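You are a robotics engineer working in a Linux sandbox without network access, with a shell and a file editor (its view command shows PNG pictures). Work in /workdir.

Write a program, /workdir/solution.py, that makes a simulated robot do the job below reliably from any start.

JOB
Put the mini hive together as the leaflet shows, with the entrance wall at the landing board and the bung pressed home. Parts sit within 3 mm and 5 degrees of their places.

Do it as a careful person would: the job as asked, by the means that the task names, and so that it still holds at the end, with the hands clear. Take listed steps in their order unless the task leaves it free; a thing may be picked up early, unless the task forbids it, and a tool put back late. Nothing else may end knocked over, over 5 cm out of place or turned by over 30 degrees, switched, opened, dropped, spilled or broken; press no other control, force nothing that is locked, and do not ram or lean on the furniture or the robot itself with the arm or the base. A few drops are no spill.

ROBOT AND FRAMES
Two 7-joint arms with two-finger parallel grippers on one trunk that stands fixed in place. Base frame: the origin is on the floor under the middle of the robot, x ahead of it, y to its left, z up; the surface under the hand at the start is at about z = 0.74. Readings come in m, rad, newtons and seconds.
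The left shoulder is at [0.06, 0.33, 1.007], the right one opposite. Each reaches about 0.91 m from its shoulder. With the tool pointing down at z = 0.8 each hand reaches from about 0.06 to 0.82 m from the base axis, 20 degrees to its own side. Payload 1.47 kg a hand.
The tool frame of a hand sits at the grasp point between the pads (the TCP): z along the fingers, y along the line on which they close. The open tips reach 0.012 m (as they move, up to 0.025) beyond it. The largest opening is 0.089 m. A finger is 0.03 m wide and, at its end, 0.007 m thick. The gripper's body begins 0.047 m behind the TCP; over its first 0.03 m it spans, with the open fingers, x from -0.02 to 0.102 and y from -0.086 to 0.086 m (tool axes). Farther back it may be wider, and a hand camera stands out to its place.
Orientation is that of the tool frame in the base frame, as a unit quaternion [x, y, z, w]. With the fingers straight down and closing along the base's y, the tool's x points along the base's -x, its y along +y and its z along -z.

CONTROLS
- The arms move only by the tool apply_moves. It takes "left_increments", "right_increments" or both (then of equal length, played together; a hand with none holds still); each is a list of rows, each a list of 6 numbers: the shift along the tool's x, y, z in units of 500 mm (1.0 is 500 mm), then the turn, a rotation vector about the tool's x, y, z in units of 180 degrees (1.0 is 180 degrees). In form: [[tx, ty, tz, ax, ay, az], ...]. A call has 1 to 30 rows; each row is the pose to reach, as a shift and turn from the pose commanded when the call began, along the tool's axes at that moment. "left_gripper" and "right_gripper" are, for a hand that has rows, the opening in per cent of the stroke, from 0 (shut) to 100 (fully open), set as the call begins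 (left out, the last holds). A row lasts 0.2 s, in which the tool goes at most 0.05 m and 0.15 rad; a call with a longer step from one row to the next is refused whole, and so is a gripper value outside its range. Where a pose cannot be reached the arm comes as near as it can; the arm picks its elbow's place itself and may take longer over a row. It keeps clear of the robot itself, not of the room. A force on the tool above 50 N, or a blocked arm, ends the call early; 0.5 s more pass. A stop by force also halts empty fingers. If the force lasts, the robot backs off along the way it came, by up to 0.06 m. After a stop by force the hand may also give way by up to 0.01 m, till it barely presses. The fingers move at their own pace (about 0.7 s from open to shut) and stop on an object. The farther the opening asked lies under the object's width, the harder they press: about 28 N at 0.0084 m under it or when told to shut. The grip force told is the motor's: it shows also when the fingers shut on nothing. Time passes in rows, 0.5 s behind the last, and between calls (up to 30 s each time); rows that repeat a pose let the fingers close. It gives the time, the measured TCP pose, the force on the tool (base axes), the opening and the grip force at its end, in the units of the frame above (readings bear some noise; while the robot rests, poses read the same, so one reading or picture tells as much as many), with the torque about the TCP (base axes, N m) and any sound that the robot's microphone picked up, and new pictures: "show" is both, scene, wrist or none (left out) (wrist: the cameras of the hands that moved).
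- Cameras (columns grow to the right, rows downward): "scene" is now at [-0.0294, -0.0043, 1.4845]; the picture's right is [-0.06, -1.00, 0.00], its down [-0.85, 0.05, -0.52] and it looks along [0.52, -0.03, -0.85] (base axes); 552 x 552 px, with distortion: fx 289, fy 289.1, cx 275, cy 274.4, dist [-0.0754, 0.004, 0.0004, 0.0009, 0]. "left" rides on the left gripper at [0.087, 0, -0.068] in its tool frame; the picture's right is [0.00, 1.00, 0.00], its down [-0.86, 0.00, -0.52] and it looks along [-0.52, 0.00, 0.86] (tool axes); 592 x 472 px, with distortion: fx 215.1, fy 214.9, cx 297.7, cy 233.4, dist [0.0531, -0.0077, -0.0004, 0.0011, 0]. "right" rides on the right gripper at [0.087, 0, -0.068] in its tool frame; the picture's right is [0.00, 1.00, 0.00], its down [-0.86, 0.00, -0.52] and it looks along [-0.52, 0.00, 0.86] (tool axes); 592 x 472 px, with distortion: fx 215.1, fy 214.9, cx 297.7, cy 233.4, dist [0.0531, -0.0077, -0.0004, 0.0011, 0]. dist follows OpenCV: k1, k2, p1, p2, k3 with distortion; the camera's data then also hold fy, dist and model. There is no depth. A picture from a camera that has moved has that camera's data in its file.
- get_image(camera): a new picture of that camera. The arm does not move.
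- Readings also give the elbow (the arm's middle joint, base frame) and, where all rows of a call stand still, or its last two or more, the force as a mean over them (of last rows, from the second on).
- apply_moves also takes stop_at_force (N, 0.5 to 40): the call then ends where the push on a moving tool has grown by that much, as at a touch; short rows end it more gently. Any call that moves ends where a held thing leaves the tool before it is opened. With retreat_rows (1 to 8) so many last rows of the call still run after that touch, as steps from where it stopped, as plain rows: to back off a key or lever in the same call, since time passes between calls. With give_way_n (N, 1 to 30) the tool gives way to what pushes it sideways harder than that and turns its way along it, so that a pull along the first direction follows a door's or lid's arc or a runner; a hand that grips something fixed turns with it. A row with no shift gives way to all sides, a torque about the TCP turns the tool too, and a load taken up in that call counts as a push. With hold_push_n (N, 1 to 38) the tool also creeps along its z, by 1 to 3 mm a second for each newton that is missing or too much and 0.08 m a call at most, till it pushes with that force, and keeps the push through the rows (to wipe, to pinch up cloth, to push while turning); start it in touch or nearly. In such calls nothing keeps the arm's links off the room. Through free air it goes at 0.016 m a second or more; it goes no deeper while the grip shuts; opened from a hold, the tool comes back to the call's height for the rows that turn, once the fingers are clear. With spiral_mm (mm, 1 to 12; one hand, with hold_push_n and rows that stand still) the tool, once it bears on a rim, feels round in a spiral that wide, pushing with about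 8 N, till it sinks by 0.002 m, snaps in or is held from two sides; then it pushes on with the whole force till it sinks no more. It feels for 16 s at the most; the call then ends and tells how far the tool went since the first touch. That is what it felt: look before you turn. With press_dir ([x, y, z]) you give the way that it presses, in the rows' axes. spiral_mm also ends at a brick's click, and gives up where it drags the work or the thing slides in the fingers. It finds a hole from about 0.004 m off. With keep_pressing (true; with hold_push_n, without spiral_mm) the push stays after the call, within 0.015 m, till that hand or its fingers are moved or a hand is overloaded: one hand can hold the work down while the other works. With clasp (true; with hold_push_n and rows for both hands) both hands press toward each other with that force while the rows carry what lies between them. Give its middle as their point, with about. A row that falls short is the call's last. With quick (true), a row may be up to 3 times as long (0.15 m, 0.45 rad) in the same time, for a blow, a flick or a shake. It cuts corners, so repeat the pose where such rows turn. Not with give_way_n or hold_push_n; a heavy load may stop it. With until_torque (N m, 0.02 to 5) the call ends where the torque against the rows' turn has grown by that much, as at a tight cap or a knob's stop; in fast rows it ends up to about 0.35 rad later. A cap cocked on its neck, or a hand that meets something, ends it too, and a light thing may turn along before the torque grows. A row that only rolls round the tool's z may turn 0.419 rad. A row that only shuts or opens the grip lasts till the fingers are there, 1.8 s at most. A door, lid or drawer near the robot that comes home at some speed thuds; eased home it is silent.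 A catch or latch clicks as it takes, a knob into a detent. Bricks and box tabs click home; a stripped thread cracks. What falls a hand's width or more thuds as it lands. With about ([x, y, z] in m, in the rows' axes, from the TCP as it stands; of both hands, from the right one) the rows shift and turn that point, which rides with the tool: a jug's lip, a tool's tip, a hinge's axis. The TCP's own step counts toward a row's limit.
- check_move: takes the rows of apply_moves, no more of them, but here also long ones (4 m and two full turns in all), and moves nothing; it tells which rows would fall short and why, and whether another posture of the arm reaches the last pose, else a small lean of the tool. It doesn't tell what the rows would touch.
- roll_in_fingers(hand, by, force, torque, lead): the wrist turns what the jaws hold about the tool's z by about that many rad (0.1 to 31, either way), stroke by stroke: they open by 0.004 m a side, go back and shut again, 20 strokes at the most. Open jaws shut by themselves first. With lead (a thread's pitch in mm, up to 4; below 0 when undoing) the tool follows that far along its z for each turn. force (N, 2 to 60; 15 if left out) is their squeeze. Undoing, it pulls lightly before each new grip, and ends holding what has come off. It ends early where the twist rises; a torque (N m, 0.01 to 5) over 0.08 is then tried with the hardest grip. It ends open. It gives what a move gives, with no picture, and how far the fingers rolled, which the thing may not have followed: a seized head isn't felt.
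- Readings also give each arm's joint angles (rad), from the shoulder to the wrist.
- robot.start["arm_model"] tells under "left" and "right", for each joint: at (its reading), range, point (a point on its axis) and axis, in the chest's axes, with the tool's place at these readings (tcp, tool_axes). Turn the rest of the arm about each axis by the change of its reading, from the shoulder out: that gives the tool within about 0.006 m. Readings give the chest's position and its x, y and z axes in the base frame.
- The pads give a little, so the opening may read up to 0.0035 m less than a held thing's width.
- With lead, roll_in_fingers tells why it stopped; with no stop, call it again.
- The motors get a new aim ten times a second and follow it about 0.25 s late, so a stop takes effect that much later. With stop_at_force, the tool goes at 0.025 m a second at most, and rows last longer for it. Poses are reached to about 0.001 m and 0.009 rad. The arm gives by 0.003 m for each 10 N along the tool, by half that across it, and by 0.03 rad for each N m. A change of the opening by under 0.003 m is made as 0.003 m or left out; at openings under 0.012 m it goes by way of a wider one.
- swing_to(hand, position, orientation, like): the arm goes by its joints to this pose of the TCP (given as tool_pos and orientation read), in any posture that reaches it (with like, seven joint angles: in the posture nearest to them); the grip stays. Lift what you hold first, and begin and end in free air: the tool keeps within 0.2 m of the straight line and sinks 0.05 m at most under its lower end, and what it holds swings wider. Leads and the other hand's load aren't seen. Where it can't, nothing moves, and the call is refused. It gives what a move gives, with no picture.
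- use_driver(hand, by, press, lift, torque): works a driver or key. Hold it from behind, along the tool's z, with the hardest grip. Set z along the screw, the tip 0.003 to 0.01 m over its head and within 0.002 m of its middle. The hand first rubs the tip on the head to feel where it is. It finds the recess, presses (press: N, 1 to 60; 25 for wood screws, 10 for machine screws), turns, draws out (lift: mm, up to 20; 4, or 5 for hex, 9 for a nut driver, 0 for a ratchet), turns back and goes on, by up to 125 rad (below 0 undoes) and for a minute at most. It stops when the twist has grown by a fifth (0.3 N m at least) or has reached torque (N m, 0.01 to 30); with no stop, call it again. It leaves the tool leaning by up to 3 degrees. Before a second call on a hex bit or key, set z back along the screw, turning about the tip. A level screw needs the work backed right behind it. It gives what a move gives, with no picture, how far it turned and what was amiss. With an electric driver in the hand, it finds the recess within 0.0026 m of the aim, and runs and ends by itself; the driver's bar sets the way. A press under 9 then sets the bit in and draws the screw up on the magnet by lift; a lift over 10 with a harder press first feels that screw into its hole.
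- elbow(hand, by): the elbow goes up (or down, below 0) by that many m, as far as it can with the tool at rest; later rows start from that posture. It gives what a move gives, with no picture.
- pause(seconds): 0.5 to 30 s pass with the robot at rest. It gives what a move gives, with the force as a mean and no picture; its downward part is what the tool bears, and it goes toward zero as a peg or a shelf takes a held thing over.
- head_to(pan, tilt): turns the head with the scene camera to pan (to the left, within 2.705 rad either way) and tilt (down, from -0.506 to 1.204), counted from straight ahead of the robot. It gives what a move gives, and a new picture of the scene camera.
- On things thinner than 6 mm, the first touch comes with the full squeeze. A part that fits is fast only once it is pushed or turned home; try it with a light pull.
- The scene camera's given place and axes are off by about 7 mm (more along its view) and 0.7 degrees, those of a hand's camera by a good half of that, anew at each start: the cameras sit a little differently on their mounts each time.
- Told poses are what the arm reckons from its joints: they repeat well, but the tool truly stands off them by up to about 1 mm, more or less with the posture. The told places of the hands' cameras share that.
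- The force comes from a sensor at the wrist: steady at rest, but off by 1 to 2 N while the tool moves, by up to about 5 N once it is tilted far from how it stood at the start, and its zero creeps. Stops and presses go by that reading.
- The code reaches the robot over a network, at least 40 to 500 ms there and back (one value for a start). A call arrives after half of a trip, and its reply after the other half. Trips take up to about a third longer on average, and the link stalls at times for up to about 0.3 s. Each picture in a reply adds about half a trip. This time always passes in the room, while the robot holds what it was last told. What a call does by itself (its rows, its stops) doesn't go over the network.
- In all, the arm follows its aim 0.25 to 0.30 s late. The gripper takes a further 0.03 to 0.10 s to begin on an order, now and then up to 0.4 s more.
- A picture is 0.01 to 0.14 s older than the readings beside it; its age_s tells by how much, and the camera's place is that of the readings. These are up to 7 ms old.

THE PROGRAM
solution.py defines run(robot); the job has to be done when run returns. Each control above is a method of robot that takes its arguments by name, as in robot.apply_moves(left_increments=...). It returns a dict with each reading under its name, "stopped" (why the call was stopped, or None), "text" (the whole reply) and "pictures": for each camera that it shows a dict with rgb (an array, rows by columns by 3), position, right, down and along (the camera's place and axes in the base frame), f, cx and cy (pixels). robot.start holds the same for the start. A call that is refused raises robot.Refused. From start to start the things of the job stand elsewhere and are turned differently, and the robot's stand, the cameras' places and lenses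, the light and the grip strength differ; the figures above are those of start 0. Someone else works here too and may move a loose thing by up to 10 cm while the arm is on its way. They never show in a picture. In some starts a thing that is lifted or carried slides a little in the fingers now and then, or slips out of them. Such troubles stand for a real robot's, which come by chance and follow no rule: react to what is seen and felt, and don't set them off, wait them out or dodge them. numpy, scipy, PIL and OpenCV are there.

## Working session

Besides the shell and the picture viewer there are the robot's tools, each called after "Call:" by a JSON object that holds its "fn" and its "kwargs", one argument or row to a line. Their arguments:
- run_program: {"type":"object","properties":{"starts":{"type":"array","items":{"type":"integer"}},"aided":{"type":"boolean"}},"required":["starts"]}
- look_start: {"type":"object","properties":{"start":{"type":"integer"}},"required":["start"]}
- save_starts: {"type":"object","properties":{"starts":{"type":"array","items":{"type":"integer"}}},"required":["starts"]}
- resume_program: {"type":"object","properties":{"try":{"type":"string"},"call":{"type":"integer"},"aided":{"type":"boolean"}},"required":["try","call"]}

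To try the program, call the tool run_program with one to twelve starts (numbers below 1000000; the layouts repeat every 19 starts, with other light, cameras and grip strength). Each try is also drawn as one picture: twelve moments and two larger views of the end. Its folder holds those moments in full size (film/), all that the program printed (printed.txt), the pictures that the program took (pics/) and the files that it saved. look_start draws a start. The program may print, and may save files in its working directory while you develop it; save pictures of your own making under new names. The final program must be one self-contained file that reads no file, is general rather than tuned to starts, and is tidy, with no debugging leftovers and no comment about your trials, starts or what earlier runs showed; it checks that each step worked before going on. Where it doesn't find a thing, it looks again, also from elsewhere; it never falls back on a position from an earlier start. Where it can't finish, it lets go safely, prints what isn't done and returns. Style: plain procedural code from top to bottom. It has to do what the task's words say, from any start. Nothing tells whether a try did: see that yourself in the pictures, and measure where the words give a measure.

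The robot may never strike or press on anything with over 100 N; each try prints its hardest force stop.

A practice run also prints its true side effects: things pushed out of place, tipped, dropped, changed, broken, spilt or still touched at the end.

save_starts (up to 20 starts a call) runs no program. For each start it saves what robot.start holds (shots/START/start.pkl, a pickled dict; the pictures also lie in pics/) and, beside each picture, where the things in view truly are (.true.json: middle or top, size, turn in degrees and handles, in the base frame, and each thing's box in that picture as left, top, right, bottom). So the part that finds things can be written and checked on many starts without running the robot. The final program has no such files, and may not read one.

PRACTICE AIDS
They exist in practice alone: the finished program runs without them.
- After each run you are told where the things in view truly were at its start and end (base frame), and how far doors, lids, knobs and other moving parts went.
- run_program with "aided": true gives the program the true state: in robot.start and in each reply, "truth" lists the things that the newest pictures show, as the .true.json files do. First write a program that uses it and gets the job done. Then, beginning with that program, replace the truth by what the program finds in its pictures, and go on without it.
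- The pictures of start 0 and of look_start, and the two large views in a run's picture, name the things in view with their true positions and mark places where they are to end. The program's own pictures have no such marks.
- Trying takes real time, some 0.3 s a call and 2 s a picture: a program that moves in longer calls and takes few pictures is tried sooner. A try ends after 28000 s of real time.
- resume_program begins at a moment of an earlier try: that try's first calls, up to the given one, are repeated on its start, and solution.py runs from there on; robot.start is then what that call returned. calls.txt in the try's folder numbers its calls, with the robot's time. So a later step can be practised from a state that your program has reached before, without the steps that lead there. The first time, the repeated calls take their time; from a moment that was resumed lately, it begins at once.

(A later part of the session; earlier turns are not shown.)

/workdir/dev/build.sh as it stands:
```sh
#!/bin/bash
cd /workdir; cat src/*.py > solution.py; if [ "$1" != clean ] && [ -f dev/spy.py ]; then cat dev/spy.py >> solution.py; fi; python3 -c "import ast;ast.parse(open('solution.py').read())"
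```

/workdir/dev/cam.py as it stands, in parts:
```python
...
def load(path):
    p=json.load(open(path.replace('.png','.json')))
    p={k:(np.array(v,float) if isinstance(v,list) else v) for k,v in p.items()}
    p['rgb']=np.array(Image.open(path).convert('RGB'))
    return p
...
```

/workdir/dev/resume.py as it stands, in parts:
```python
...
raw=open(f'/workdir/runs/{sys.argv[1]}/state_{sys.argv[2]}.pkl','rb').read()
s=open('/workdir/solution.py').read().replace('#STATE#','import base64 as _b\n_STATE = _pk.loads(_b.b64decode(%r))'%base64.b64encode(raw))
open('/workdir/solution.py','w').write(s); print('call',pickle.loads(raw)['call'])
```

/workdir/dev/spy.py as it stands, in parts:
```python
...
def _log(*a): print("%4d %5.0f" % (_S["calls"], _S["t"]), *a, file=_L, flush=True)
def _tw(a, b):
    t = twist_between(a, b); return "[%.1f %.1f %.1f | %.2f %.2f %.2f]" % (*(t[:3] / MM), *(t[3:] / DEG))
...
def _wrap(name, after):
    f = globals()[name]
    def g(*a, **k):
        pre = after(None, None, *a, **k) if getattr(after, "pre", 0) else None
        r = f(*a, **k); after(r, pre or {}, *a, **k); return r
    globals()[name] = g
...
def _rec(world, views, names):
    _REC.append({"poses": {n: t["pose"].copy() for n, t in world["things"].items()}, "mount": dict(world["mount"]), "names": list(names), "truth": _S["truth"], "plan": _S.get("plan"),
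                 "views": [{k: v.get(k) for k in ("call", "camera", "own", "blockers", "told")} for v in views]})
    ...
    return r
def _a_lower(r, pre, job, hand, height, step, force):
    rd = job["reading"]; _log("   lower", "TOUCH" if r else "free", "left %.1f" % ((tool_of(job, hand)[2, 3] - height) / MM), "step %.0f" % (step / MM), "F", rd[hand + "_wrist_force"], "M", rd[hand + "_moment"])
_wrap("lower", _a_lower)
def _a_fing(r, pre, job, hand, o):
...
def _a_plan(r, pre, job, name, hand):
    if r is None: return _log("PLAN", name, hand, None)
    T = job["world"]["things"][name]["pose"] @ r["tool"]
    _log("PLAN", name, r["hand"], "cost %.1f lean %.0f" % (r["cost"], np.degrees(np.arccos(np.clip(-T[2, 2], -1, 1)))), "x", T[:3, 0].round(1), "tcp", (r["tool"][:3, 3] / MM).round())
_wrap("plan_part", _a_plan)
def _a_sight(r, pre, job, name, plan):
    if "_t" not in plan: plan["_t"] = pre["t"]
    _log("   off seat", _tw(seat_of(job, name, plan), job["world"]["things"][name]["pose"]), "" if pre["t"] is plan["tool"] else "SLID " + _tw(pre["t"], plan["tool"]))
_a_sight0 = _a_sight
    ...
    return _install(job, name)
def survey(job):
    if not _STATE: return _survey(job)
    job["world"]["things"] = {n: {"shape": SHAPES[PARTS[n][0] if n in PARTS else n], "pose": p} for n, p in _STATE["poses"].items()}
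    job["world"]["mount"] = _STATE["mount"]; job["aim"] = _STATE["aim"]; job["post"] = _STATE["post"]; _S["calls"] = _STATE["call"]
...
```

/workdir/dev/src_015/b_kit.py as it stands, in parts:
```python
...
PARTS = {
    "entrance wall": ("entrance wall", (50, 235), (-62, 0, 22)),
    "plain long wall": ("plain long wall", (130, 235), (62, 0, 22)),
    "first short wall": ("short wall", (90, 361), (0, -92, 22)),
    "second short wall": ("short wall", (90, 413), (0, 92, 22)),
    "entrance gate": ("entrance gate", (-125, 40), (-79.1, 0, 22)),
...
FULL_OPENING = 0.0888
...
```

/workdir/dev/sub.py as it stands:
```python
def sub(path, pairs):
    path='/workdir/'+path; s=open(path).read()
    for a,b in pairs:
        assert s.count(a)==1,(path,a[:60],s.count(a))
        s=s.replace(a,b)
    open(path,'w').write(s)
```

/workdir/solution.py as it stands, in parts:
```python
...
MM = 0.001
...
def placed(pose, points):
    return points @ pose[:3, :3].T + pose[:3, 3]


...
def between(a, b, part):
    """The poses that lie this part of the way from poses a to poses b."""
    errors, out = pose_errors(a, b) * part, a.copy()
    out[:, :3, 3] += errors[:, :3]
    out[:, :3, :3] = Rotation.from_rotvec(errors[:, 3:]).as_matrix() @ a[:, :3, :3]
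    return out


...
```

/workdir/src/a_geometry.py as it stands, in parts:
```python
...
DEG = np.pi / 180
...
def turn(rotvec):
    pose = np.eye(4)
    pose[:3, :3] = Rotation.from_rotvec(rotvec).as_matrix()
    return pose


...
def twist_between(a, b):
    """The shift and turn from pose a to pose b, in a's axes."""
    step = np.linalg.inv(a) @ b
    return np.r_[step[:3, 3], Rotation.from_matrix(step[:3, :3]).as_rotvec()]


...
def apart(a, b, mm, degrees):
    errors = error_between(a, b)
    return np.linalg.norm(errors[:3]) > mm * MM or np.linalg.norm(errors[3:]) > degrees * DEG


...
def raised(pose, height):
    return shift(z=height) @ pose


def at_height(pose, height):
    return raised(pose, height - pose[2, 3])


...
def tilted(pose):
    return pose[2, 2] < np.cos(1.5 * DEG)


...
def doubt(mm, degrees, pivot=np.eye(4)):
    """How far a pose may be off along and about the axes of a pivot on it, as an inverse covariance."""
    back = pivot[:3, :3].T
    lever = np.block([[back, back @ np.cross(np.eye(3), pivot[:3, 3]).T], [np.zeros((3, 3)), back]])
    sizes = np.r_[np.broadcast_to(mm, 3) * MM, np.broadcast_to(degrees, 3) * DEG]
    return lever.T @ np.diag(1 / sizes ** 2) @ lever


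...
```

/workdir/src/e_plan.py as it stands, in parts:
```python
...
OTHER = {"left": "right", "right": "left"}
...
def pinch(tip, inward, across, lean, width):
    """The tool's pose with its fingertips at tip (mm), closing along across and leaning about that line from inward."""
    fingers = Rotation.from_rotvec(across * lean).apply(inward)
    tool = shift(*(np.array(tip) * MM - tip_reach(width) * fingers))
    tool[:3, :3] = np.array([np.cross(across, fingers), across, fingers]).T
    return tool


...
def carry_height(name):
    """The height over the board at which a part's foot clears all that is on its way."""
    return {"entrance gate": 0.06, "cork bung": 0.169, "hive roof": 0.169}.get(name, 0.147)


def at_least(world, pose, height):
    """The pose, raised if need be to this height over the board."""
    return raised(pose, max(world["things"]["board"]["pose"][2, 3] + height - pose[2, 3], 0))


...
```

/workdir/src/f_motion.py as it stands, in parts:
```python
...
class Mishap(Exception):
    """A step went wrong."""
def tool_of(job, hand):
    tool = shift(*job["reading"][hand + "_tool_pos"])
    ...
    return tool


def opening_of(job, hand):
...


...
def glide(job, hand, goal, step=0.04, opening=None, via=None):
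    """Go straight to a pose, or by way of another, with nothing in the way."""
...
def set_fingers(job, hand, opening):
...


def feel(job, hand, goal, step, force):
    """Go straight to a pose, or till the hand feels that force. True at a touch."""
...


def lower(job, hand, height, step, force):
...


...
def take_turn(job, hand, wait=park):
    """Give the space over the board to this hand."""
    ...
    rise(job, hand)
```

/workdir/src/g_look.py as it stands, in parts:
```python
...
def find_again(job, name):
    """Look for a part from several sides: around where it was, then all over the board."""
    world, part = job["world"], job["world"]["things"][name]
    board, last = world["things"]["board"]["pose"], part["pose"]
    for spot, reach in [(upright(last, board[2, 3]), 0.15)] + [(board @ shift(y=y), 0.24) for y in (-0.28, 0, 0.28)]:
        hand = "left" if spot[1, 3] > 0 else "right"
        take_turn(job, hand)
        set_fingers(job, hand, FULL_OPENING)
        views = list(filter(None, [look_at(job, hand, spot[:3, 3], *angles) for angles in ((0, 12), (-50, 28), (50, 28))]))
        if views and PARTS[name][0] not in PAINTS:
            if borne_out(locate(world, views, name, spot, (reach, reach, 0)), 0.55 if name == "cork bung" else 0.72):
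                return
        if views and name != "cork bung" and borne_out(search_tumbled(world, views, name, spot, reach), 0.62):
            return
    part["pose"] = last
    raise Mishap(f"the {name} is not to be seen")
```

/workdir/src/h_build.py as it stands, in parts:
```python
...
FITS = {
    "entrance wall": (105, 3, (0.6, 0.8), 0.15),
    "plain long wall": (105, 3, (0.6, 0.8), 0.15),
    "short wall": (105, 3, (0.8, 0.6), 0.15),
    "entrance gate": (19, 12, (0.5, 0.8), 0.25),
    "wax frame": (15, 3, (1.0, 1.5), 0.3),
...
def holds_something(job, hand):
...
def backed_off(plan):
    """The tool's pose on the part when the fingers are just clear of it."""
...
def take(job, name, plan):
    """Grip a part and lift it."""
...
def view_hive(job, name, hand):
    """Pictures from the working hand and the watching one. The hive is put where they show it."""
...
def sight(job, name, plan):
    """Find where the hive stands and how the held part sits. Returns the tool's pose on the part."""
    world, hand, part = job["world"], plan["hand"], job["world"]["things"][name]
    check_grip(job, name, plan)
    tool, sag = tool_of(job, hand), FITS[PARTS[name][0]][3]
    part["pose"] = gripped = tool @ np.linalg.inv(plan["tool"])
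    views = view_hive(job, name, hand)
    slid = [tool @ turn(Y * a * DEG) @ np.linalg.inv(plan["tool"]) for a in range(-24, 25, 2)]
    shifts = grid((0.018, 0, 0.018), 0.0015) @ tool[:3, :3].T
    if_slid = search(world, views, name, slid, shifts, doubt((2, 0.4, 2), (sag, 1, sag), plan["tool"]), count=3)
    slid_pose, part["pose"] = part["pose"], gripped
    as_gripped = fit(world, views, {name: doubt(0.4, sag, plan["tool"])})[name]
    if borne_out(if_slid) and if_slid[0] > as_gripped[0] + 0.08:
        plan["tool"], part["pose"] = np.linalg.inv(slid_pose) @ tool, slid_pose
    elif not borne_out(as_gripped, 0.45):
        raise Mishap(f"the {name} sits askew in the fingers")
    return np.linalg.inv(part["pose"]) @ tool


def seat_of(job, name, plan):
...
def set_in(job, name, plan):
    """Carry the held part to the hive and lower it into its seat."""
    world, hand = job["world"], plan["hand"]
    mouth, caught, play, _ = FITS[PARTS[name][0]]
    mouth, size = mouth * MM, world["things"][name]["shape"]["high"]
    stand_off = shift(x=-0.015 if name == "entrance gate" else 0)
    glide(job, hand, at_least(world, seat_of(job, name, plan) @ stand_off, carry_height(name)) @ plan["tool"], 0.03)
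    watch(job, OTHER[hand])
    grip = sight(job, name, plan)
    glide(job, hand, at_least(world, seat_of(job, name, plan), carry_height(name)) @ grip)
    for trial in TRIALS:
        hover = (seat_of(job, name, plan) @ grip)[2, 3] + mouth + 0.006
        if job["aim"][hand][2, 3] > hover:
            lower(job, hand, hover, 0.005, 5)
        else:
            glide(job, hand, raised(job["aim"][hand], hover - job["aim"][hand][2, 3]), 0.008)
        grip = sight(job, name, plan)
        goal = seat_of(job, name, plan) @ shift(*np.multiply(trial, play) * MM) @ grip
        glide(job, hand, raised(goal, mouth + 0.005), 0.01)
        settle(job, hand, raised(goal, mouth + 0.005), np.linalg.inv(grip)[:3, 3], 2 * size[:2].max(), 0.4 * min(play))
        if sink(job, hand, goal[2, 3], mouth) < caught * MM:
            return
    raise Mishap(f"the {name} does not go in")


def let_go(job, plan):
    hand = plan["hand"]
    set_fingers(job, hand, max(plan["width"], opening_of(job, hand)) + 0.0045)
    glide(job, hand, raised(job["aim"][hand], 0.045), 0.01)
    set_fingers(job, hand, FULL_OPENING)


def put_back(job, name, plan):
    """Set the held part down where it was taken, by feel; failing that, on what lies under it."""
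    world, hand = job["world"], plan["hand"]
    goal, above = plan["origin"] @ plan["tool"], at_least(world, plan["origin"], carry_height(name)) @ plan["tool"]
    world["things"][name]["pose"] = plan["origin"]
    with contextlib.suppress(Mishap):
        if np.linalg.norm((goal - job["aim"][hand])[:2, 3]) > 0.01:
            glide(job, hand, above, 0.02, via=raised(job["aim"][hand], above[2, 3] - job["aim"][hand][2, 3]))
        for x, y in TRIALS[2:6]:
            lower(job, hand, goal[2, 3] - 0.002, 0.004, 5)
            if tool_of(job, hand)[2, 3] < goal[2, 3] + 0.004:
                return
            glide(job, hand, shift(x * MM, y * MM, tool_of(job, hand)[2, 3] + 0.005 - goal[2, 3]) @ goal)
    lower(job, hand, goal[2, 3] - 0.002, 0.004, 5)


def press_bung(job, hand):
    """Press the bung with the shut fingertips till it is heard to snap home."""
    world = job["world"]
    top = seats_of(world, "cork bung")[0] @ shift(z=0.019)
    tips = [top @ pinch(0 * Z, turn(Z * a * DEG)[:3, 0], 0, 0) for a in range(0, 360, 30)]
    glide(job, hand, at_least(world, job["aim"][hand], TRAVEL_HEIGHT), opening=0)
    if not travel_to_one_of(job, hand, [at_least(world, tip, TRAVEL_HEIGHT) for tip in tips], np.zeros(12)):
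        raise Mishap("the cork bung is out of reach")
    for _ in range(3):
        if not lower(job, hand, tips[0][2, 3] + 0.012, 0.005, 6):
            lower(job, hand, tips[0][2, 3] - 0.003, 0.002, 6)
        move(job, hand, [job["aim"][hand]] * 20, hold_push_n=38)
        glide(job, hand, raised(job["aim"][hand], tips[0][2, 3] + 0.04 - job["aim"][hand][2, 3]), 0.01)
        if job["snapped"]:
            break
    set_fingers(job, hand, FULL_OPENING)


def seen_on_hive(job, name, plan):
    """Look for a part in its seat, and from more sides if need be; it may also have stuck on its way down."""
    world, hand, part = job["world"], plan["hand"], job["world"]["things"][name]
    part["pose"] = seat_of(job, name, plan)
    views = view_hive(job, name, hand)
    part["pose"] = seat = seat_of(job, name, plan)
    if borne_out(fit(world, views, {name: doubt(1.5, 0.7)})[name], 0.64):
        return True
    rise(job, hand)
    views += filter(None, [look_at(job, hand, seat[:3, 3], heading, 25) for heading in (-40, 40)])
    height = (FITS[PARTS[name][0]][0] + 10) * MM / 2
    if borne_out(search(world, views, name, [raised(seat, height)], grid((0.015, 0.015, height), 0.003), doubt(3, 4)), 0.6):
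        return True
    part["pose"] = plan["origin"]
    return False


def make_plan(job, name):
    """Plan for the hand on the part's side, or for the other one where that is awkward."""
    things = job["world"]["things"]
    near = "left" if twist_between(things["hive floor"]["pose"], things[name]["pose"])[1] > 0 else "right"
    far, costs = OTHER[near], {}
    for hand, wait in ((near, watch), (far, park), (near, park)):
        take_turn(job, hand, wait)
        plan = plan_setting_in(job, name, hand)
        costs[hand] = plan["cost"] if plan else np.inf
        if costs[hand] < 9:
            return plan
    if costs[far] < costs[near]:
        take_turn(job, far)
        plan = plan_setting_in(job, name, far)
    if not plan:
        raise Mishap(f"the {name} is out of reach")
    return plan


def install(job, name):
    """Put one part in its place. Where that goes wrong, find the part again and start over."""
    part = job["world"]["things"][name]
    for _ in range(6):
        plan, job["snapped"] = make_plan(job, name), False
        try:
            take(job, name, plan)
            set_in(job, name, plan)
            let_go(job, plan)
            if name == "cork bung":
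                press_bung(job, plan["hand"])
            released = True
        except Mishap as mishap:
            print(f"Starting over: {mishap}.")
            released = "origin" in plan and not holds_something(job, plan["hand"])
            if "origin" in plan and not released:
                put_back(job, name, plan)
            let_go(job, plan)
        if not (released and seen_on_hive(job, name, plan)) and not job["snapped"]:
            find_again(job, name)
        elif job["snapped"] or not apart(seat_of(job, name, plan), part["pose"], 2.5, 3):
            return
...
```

View /tmp/a.png

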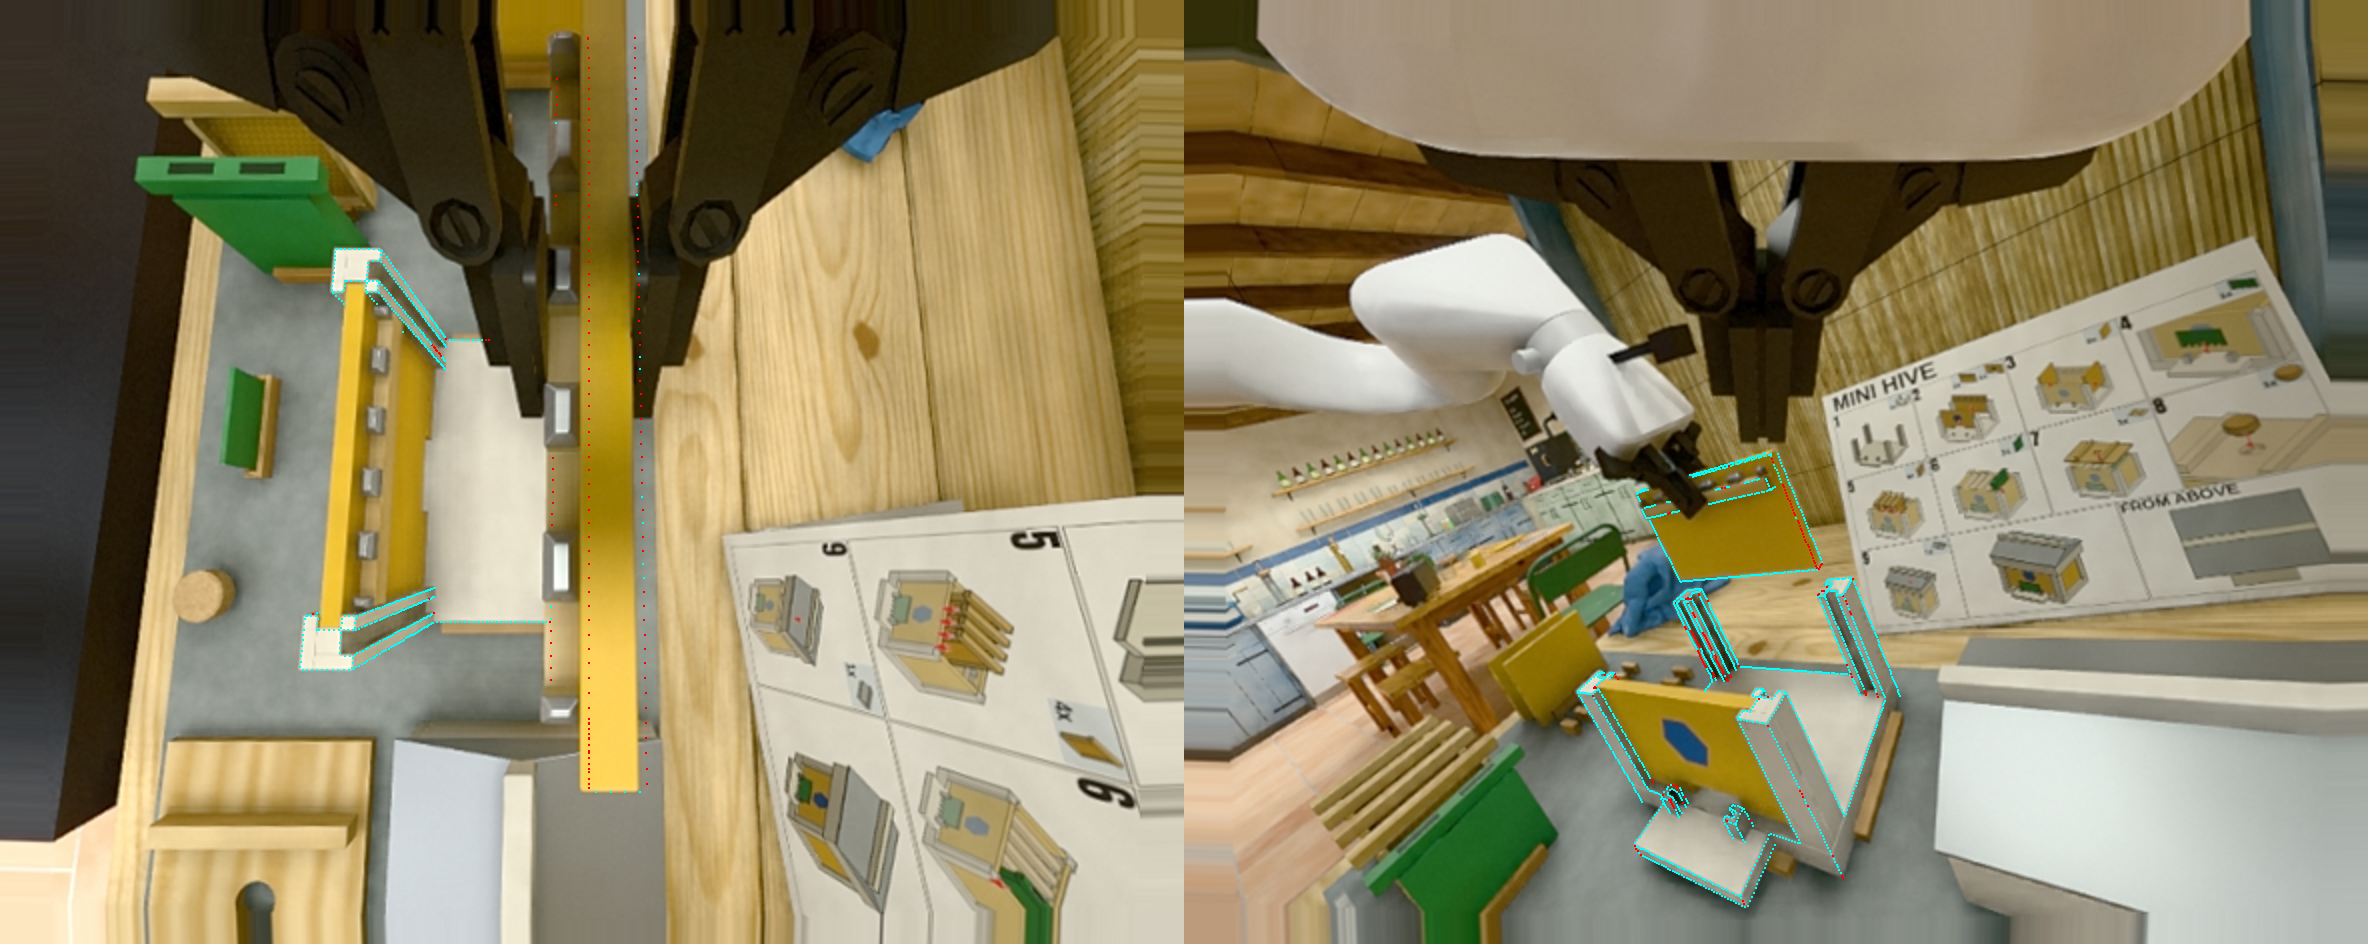

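```bash
cd /workdir; python3 - <<'E'
import sys; sys.path.insert(0,'dev')
from sub import sub
sub('src/h_build.py',[
('''    tool, sag = tool_of(job, hand), FITS[PARTS[name][0]][3]
''','''    tool, sag = tool_of(job, hand), FITS[PARTS[name][0]][3] if "swivel" in plan else 1.5
    unsure = 1.5 * tilted(plan["origin"])
'''),
('''{name: doubt(0.4, sag, plan["tool"])}''','''{name: doubt(0.4 + unsure * (X + Z), sag + unsure * Y, plan["tool"])}'''),
('''    glide(job, hand, at_least(world, seat_of(job, name, plan) @ stand_off, carry_height(name)) @ plan["tool"], 0.03)
''','''    above = at_least(world, seat_of(job, name, plan) @ stand_off, carry_height(name)) @ plan["tool"]
    glide(job, hand, above, 0.03, via=at_height(above, plan["lift"]))
'''),
('''def let_go(job, plan):
    hand = plan["hand"]
    set_fingers(job, hand, max(plan["width"], opening_of(job, hand)) + 0.0045)
    glide(job, hand, raised(job["aim"][hand], 0.045), 0.01)
    set_fingers(job, hand, FULL_OPENING)
''','''def stand_up(job, name, plan):
    """Carry the held part to its free patch of the board and set it down there by feel."""
    hand, goal = plan["hand"], plan["goal"]
    glide(job, hand, at_height(goal @ plan["tool"], plan["lift"]), 0.03)
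    for height in (0.04, 0.008):
        glide(job, hand, raised(goal @ sight(job, name, plan), height), 0.02)
    if not lower(job, hand, job["aim"][hand][2, 3] - 0.014, 0.001, 3):
        raise Mishap(f"the {name} does not touch the board")
    job["world"]["things"][name]["pose"] = goal


def let_go(job, plan):
    hand = plan["hand"]
    set_fingers(job, hand, max(plan["width"], opening_of(job, hand)) + 0.0045)
    glide(job, hand, job["aim"][hand] @ np.linalg.inv(plan["tool"]) @ backed_off(plan), 0.01)
'''),
('''    goal, above = plan["origin"] @ plan["tool"], at_least(world, plan["origin"], carry_height(name)) @ plan["tool"]
''','''    goal = plan["origin"] @ plan["tool"]
'''),
('''            glide(job, hand, above, 0.02, via=raised(job["aim"][hand], above[2, 3] - job["aim"][hand][2, 3]))
''','''            glide(job, hand, at_height(goal, plan["lift"]), 0.02, via=at_height(job["aim"][hand], plan["lift"]))
'''),
('''            glide(job, hand, raised(job["aim"][hand], hover - job["aim"][hand][2, 3]), 0.008)
''','''            glide(job, hand, at_height(job["aim"][hand], hover), 0.008)
'''),
('''pinch(0 * Z, turn(Z * a * DEG)[:3, 0], 0, 0)''','''pinch(0 * Z, -Z, turn(Z * a * DEG)[:3, 0], 0, 0)'''),
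('''        glide(job, hand, raised(job["aim"][hand], tips[0][2, 3] + 0.04 - job["aim"][hand][2, 3]), 0.01)
        if job["snapped"]:
            break
    set_fingers(job, hand, FULL_OPENING)
''','''        glide(job, hand, at_height(job["aim"][hand], tips[0][2, 3] + 0.04), 0.01)
        if job["snapped"]:
            break
'''),
('''    part["pose"] = seat_of(job, name, plan)
    views = view_hive(job, name, hand)
''','''    last, part["pose"] = part["pose"], seat_of(job, name, plan)
    set_fingers(job, hand, FULL_OPENING)
    views = view_hive(job, name, hand)
'''),
('''    part["pose"] = plan["origin"]
    return False
''','''    part["pose"] = last
    return False
'''),
])
s=open('src/h_build.py').read()
a=s.index('def make_plan')
s=s[:a]+'''def make_plan(job, name):
    """Plan for the hand on the part's side, or for the other one where that is awkward."""
    things = job["world"]["things"]
    near = "left" if twist_between(things["hive floor"]["pose"], things[name]["pose"])[1] > 0 else "right"
    far = OTHER[near]
    for planner, turns in ((plan_setting_in, ((near, watch), (far, park), (near, park))), (plan_standing_up, ((far, park), (near, park)))):
        costs = {}
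        for hand, wait in turns:
            take_turn(job, hand, wait)
            plan = planner(job, name, hand)
            costs[hand] = plan["cost"] if plan else np.inf
            if costs[hand] < 9:
                return plan
        if costs[far] < costs[near]:
            take_turn(job, far)
            plan = planner(job, name, far)
        if plan:
            return plan
    raise Mishap(f"the {name} is out of reach")


def carry_out(job, name, plan):
    """Take a part to its goal and let go of it. After a mishap, put it back, or note where it was lost."""
    hand, part = plan["hand"], job["world"]["things"][name]
    try:
        take(job, name, plan)
        (set_in if "swivel" in plan else stand_up)(job, name, plan)
        let_go(job, plan)
        if name == "cork bung":
            press_bung(job, hand)
    except Mishap as mishap:
        print(f"Starting over: {mishap}.")
        if "origin" in plan and holds_something(job, hand):
            put_back(job, name, plan)
        elif "origin" in plan:
            part["pose"] = tool_of(job, hand) @ np.linalg.inv(plan["tool"])
        let_go(job, plan)


def install(job, name):
    """Put one part in its place. Where that goes wrong, find the part again and start over."""
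    part = job["world"]["things"][name]
    for _ in range(8):
        plan, job["snapped"] = make_plan(job, name), False
        carry_out(job, name, plan)
        at_hive = "swivel" in plan and np.linalg.norm((seat_of(job, name, plan) - part["pose"])[:2, 3]) < 0.04
        if not (at_hive and seen_on_hive(job, name, plan)) and not job["snapped"]:
            find_again(job, name)
        elif job["snapped"] or not apart(seat_of(job, name, plan), part["pose"], 2.5, 3):
            return
    raise Mishap(f"the {name} could not be put in")
'''+'\n\n'
open('src/h_build.py','w').write(s)
E
sed -n '/^def view_hive/,$p' src/h_build.py
```

```text
def view_hive(job, name, hand):
    """Pictures from the working hand and the watching one. The hive is put where they show it."""
    things, base = job["world"]["things"], "crown board" if name in ("cork bung", "hive roof") else "hive floor"
    views = [look(job, camera) for camera in (hand, OTHER[hand]) if job["post"][camera] != "parked"]
    before = things[base]["pose"]
    rating = fit(job["world"], views[:1], {base: doubt((1.5, 1.5, 1), (0.08, 0.08, 0.5))})[base]
    change = things[base]["pose"] @ np.linalg.inv(before) if borne_out(rating) and rating[1] > 40 else np.eye(4)
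    things[base]["pose"] = before
    for member in ["hive floor"] + job["done"]:
        things[member]["pose"] = change @ things[member]["pose"]
    for view in views[1:]:
        fit(job["world"], [view], {"hive floor": doubt(0.01, 0.002)}, (3, 2), drifts=[(view, doubt(1, 0.15))])
    return views


def sight(job, name, plan):
    """Find where the hive stands and how the held part sits. Returns the tool's pose on the part."""
    world, hand, part = job["world"], plan["hand"], job["world"]["things"][name]
    check_grip(job, name, plan)
    tool, sag = tool_of(job, hand), FITS[PARTS[name][0]][3] if "swivel" in plan else 1.5
    unsure = 1.5 * tilted(plan["origin"])
    part["pose"] = gripped = tool @ np.linalg.inv(plan["tool"])
    views = view_hive(job, name, hand)
    slid = [tool @ turn(Y * a * DEG) @ np.linalg.inv(plan["tool"]) for a in range(-24, 25, 2)]
    shifts = grid((0.018, 0, 0.018), 0.0015) @ tool[:3, :3].T
    if_slid = search(world, views, name, slid, shifts, doubt((2, 0.4, 2), (sag, 1, sag), plan["tool"]), count=3)
    slid_pose, part["pose"] = part["pose"], gripped
    as_gripped = fit(world, views, {name: doubt(0.4 + unsure * (X + Z), sag + unsure * Y, plan["tool"])})[name]
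    if borne_out(if_slid) and if_slid[0] > as_gripped[0] + 0.08:
        plan["tool"], part["pose"] = np.linalg.inv(slid_pose) @ tool, slid_pose
    elif not borne_out(as_gripped, 0.45):
        raise Mishap(f"the {name} sits askew in the fingers")
    return np.linalg.inv(part["pose"]) @ tool


def seat_of(job, name, plan):
    return seats_of(job["world"], name)[0] @ plan["swivel"]


def sink(job, hand, bottom, mouth):
    """Lower the held part by feel, slowly where it may meet something. Returns the height that is left."""
    touched = lower(job, hand, bottom + mouth - 0.006, 0.001, 3.5)
    if not touched or tool_of(job, hand)[2, 3] < bottom + mouth - 0.004:
        for _ in range(3):
            if job["aim"][hand][2, 3] > bottom + 0.012:
                lower(job, hand, bottom + 0.005, 0.004, 9)
            elif tool_of(job, hand)[2, 3] > bottom + 0.0015:
                lower(job, hand, bottom - 0.004, 0.001, 6)
    return tool_of(job, hand)[2, 3] - bottom


def set_in(job, name, plan):
    """Carry the held part to the hive and lower it into its seat."""
    world, hand = job["world"], plan["hand"]
    mouth, caught, play, _ = FITS[PARTS[name][0]]
    mouth, size = mouth * MM, world["things"][name]["shape"]["high"]
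    stand_off = shift(x=-0.015 if name == "entrance gate" else 0)
    above = at_least(world, seat_of(job, name, plan) @ stand_off, carry_height(name)) @ plan["tool"]
    glide(job, hand, above, 0.03, via=at_height(above, plan["lift"]))
    watch(job, OTHER[hand])
    grip = sight(job, name, plan)
    glide(job, hand, at_least(world, seat_of(job, name, plan), carry_height(name)) @ grip)
    for trial in TRIALS:
        hover = (seat_of(job, name, plan) @ grip)[2, 3] + mouth + 0.006
        if job["aim"][hand][2, 3] > hover:
            lower(job, hand, hover, 0.005, 5)
        else:
            glide(job, hand, at_height(job["aim"][hand], hover), 0.008)
        grip = sight(job, name, plan)
        goal = seat_of(job, name, plan) @ shift(*np.multiply(trial, play) * MM) @ grip
        glide(job, hand, raised(goal, mouth + 0.005), 0.01)
        settle(job, hand, raised(goal, mouth + 0.005), np.linalg.inv(grip)[:3, 3], 2 * size[:2].max(), 0.4 * min(play))
        if sink(job, hand, goal[2, 3], mouth) < caught * MM:
            return
    raise Mishap(f"the {name} does not go in")


def stand_up(job, name, plan):
    """Carry the held part to its free patch of the board and set it down there by feel."""
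    hand, goal = plan["hand"], plan["goal"]
    glide(job, hand, at_height(goal @ plan["tool"], plan["lift"]), 0.03)
    for height in (0.04, 0.008):
        glide(job, hand, raised(goal @ sight(job, name, plan), height), 0.02)
    if not lower(job, hand, job["aim"][hand][2, 3] - 0.014, 0.001, 3):
        raise Mishap(f"the {name} does not touch the board")
    job["world"]["things"][name]["pose"] = goal


def let_go(job, plan):
    hand = plan["hand"]
    set_fingers(job, hand, max(plan["width"], opening_of(job, hand)) + 0.0045)
    glide(job, hand, job["aim"][hand] @ np.linalg.inv(plan["tool"]) @ backed_off(plan), 0.01)


def put_back(job, name, plan):
    """Set the held part down where it was taken, by feel; failing that, on what lies under it."""
    world, hand = job["world"], plan["hand"]
    goal = plan["origin"] @ plan["tool"]
    world["things"][name]["pose"] = plan["origin"]
    with contextlib.suppress(Mishap):
        if np.linalg.norm((goal - job["aim"][hand])[:2, 3]) > 0.01:
            glide(job, hand, at_height(goal, plan["lift"]), 0.02, via=at_height(job["aim"][hand], plan["lift"]))
        for x, y in TRIALS[2:6]:
            lower(job, hand, goal[2, 3] - 0.002, 0.004, 5)
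            if tool_of(job, hand)[2, 3] < goal[2, 3] + 0.004:
                return
            glide(job, hand, shift(x * MM, y * MM, tool_of(job, hand)[2, 3] + 0.005 - goal[2, 3]) @ goal)
    lower(job, hand, goal[2, 3] - 0.002, 0.004, 5)


def press_bung(job, hand):
    """Press the bung with the shut fingertips till it is heard to snap home."""
    world = job["world"]
    top = seats_of(world, "cork bung")[0] @ shift(z=0.019)
    tips = [top @ pinch(0 * Z, -Z, turn(Z * a * DEG)[:3, 0], 0, 0) for a in range(0, 360, 30)]
    glide(job, hand, at_least(world, job["aim"][hand], TRAVEL_HEIGHT), opening=0)
    if not travel_to_one_of(job, hand, [at_least(world, tip, TRAVEL_HEIGHT) for tip in tips], np.zeros(12)):
        raise Mishap("the cork bung is out of reach")
    for _ in range(3):
        if not lower(job, hand, tips[0][2, 3] + 0.012, 0.005, 6):
            lower(job, hand, tips[0][2, 3] - 0.003, 0.002, 6)
        move(job, hand, [job["aim"][hand]] * 20, hold_push_n=38)
        glide(job, hand, at_height(job["aim"][hand], tips[0][2, 3] + 0.04), 0.01)
        if job["snapped"]:
            break


def seen_on_hive(job, name, plan):
    """Look for a part in its seat, and from more sides if need be; it may also have stuck on its way down."""
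    world, hand, part = job["world"], plan["hand"], job["world"]["things"][name]
    last, part["pose"] = part["pose"], seat_of(job, name, plan)
    set_fingers(job, hand, FULL_OPENING)
    views = view_hive(job, name, hand)
    part["pose"] = seat = seat_of(job, name, plan)
    if borne_out(fit(world, views, {name: doubt(1.5, 0.7)})[name], 0.64):
        return True
    rise(job, hand)
    views += filter(None, [look_at(job, hand, seat[:3, 3], heading, 25) for heading in (-40, 40)])
    height = (FITS[PARTS[name][0]][0] + 10) * MM / 2
    if borne_out(search(world, views, name, [raised(seat, height)], grid((0.015, 0.015, height), 0.003), doubt(3, 4)), 0.6):
        return True
    part["pose"] = last
    return False


def make_plan(job, name):
    """Plan for the hand on the part's side, or for the other one where that is awkward."""
    things = job["world"]["things"]
    near = "left" if twist_between(things["hive floor"]["pose"], things[name]["pose"])[1] > 0 else "right"
    far = OTHER[near]
    for planner, turns in ((plan_setting_in, ((near, watch), (far, park), (near, park))), (plan_standing_up, ((far, park), (near, park)))):
        costs = {}
        for hand, wait in turns:
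            take_turn(job, hand, wait)
            plan = planner(job, name, hand)
            costs[hand] = plan["cost"] if plan else np.inf
            if costs[hand] < 9:
                return plan
        if costs[far] < costs[near]:
            take_turn(job, far)
            plan = planner(job, name, far)
        if plan:
            return plan
    raise Mishap(f"the {name} is out of reach")


def carry_out(job, name, plan):
    """Take a part to its goal and let go of it. After a mishap, put it back, or note where it was lost."""
    hand, part = plan["hand"], job["world"]["things"][name]
    try:
        take(job, name, plan)
        (set_in if "swivel" in plan else stand_up)(job, name, plan)
        let_go(job, plan)
        if name == "cork bung":
            press_bung(job, hand)
    except Mishap as mishap:
        print(f"Starting over: {mishap}.")
        if "origin" in plan and holds_something(job, hand):
            put_back(job, name, plan)
        elif "origin" in plan:
            part["pose"] = tool_of(job, hand) @ np.linalg.inv(plan["tool"])
        let_go(job, plan)


def install(job, name):
    """Put one part in its place. Where that goes wrong, find the part again and start over."""
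    part = job["world"]["things"][name]
    for _ in range(8):
        plan, job["snapped"] = make_plan(job, name), False
        carry_out(job, name, plan)
        at_hive = "swivel" in plan and np.linalg.norm((seat_of(job, name, plan) - part["pose"])[:2, 3]) < 0.04
        if not (at_hive and seen_on_hive(job, name, plan)) and not job["snapped"]:
            find_again(job, name)
        elif job["snapped"] or not apart(seat_of(job, name, plan), part["pose"], 2.5, 3):
            return
    raise Mishap(f"the {name} could not be put in")
```

```bash
cd /workdir; python3 - <<'E'
import sys; sys.path.insert(0,'dev')
from sub import sub
sub('dev/spy.py',[('''_wrap("plan_part", _a_plan)''','''_wrap("plan_setting_in", _a_plan)
def _a_stand(r, pre, job, name, hand):
    _a_plan(r, pre, job, name, hand)
    if r: _log("STAND w%.0f" % (r["width"] / MM), _tw(job["world"]["things"]["board"]["pose"], r["goal"]), "lean %.0f" % np.degrees(np.arccos(np.clip(-(r["goal"] @ r["tool"])[2, 2], -1, 1))))
_wrap("plan_standing_up", _a_stand)
def _quiet(fname, label):
    f = globals()[fname]
    def g(world, views, *a, **k):
        name = a[0] if a else "cork bung"
        t = _tm.time(); _S["depth"] += 1; r = f(world, views, *a, **k); _S["depth"] -= 1; _rec(world, views, [name]); p = world["things"][name]["pose"]
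        sh = world["things"][name]["shape"]; c = placed(p, (sh["low"] + sh["high"]) / 2)
        tr = [x for x in (_S["truth"] or []) if isinstance(x, dict) and "centre" in x]
        near = min(tr, key=lambda x: np.linalg.norm(c - x["centre"]), default=None)
        _log("   %s#%d" % (label, len(_REC) - 1), name, "q%.2f n%d" % r, (c * 1e3).round(1), "yaw %.1f tilt %.1f" % (np.degrees(np.arctan2(p[1, 0], p[0, 0])), np.degrees(np.arccos(np.clip(p[2, 2], -1, 1)))), "%.1fs" % (_tm.time() - t),
             *(("TRUE", near["name"], ((c - near["centre"]) * 1e3).round(1), near.get("tilt")) if near else ()))
        return r
    globals()[fname] = g
_quiet("search_tumbled", "TUMBLED"); _quiet("find_bung_tilt", "bungtilt")'''),
('''def _a_lower(r, pre, job, hand, height, step, force):
    rd = job["reading"]; _log("   lower", "TOUCH" if r else "free", "left %.1f" % ((tool_of(job, hand)[2, 3] - height) / MM),''','''def _a_lower(r, pre, job, hand, goal, step, force):
    rd = job["reading"]; _log("   lower", "TOUCH" if r else "free", "left %.1f" % ((tool_of(job, hand)[2, 3] - goal[2, 3]) / MM),'''),
('_wrap("lower", _a_lower)','_wrap("feel", _a_lower)'),
('''_tw(seat_of(job, name, plan), job["world"]["things"][name]["pose"]), "" if''','''_tw(seat_of(job, name, plan) if "swivel" in plan else plan["goal"], job["world"]["things"][name]["pose"]), "" if'''),
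('''def survey(job):
    if not _STATE''','''_DROP = {}
#DROP#
_take = take
def take(job, name, plan):
    _take(job, name, plan)
    rng = _S.setdefault("rng", np.random.default_rng(int(abs(job["robot"].start["left_tool_pos"][0]) * 1e4) + _DROP.get("seed", 0)))
    if rng.random() >= _DROP.pop(name, 0): return
    hand = plan["hand"]; here = job["aim"][hand]; to = at_height(plan["goal"] @ plan["tool"], plan["lift"])
    if rng.random() < 0.5:
        down = rng.uniform(0.0, 0.3) * carry_height(name); glide(job, hand, raised(here, -down)); how = "lift -%.0f" % (down / MM)
    else:
        d = rng.uniform(0.01, 0.1); glide(job, hand, between(here[None], to[None], min(1, d / np.linalg.norm((to - here)[:3, 3])))[0]); how = "traverse %.0f" % (d / MM)
    set_fingers(job, hand, plan["width"] + 0.002); job["robot"].pause(seconds=1.0); set_fingers(job, hand, plan["width"] + 0.006)
    raise Mishap("DROPPED %s %s" % (name, how))
if "skip" in _DROP:
    _inst2 = install
    def install(job, name):
        try: return _inst2(job, name)
        except _M as e:
            _log("GAVE UP", name, e)
            if name in ("entrance wall", "plain long wall", "crown board"): raise
def survey(job):
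    if not _STATE'''),
])
E
cat > dev/dropbuild.sh <<'E'
#!/bin/bash
# usage: dropbuild.sh '{"name": p, ...}'
cd /workdir; dev/build.sh; python3 - "$1" <<'P'
import sys
s=open('/workdir/solution.py').read().replace('#DROP#','_DROP = '+sys.argv[1]); open('/workdir/solution.py','w').write(s)
P
E
chmod +x dev/dropbuild.sh; dev/build.sh; python3 -m pyflakes solution.py 2>/dev/null | head; python3 - <<'E'
import pickle
r=pickle.load(open('/workdir/runs/017_start0/rec.pkl','rb'))
print(type(r[-1]['truth']), r[-1]['truth'][:2] if isinstance(r[-1]['truth'],list) else r[-1]['truth'].keys())
E
```

```text
<class 'list'> [{'name': 'entrance wall', 'centre': [0.416, 0.185, 0.768], 'size': [0.171, 0.018, 0.105], 'yaw': -89.0, 'tilt': 100, 'foot_top_z': [0.75, 0.786]}, {'name': 'short wall', 'centre': [0.513, 0.364, 0.802], 'size': [0.01, 0.111, 0.105], 'yaw': -90.0, 'tilt': 0, 'foot_top_z': [0.75, 0.855]}]
```

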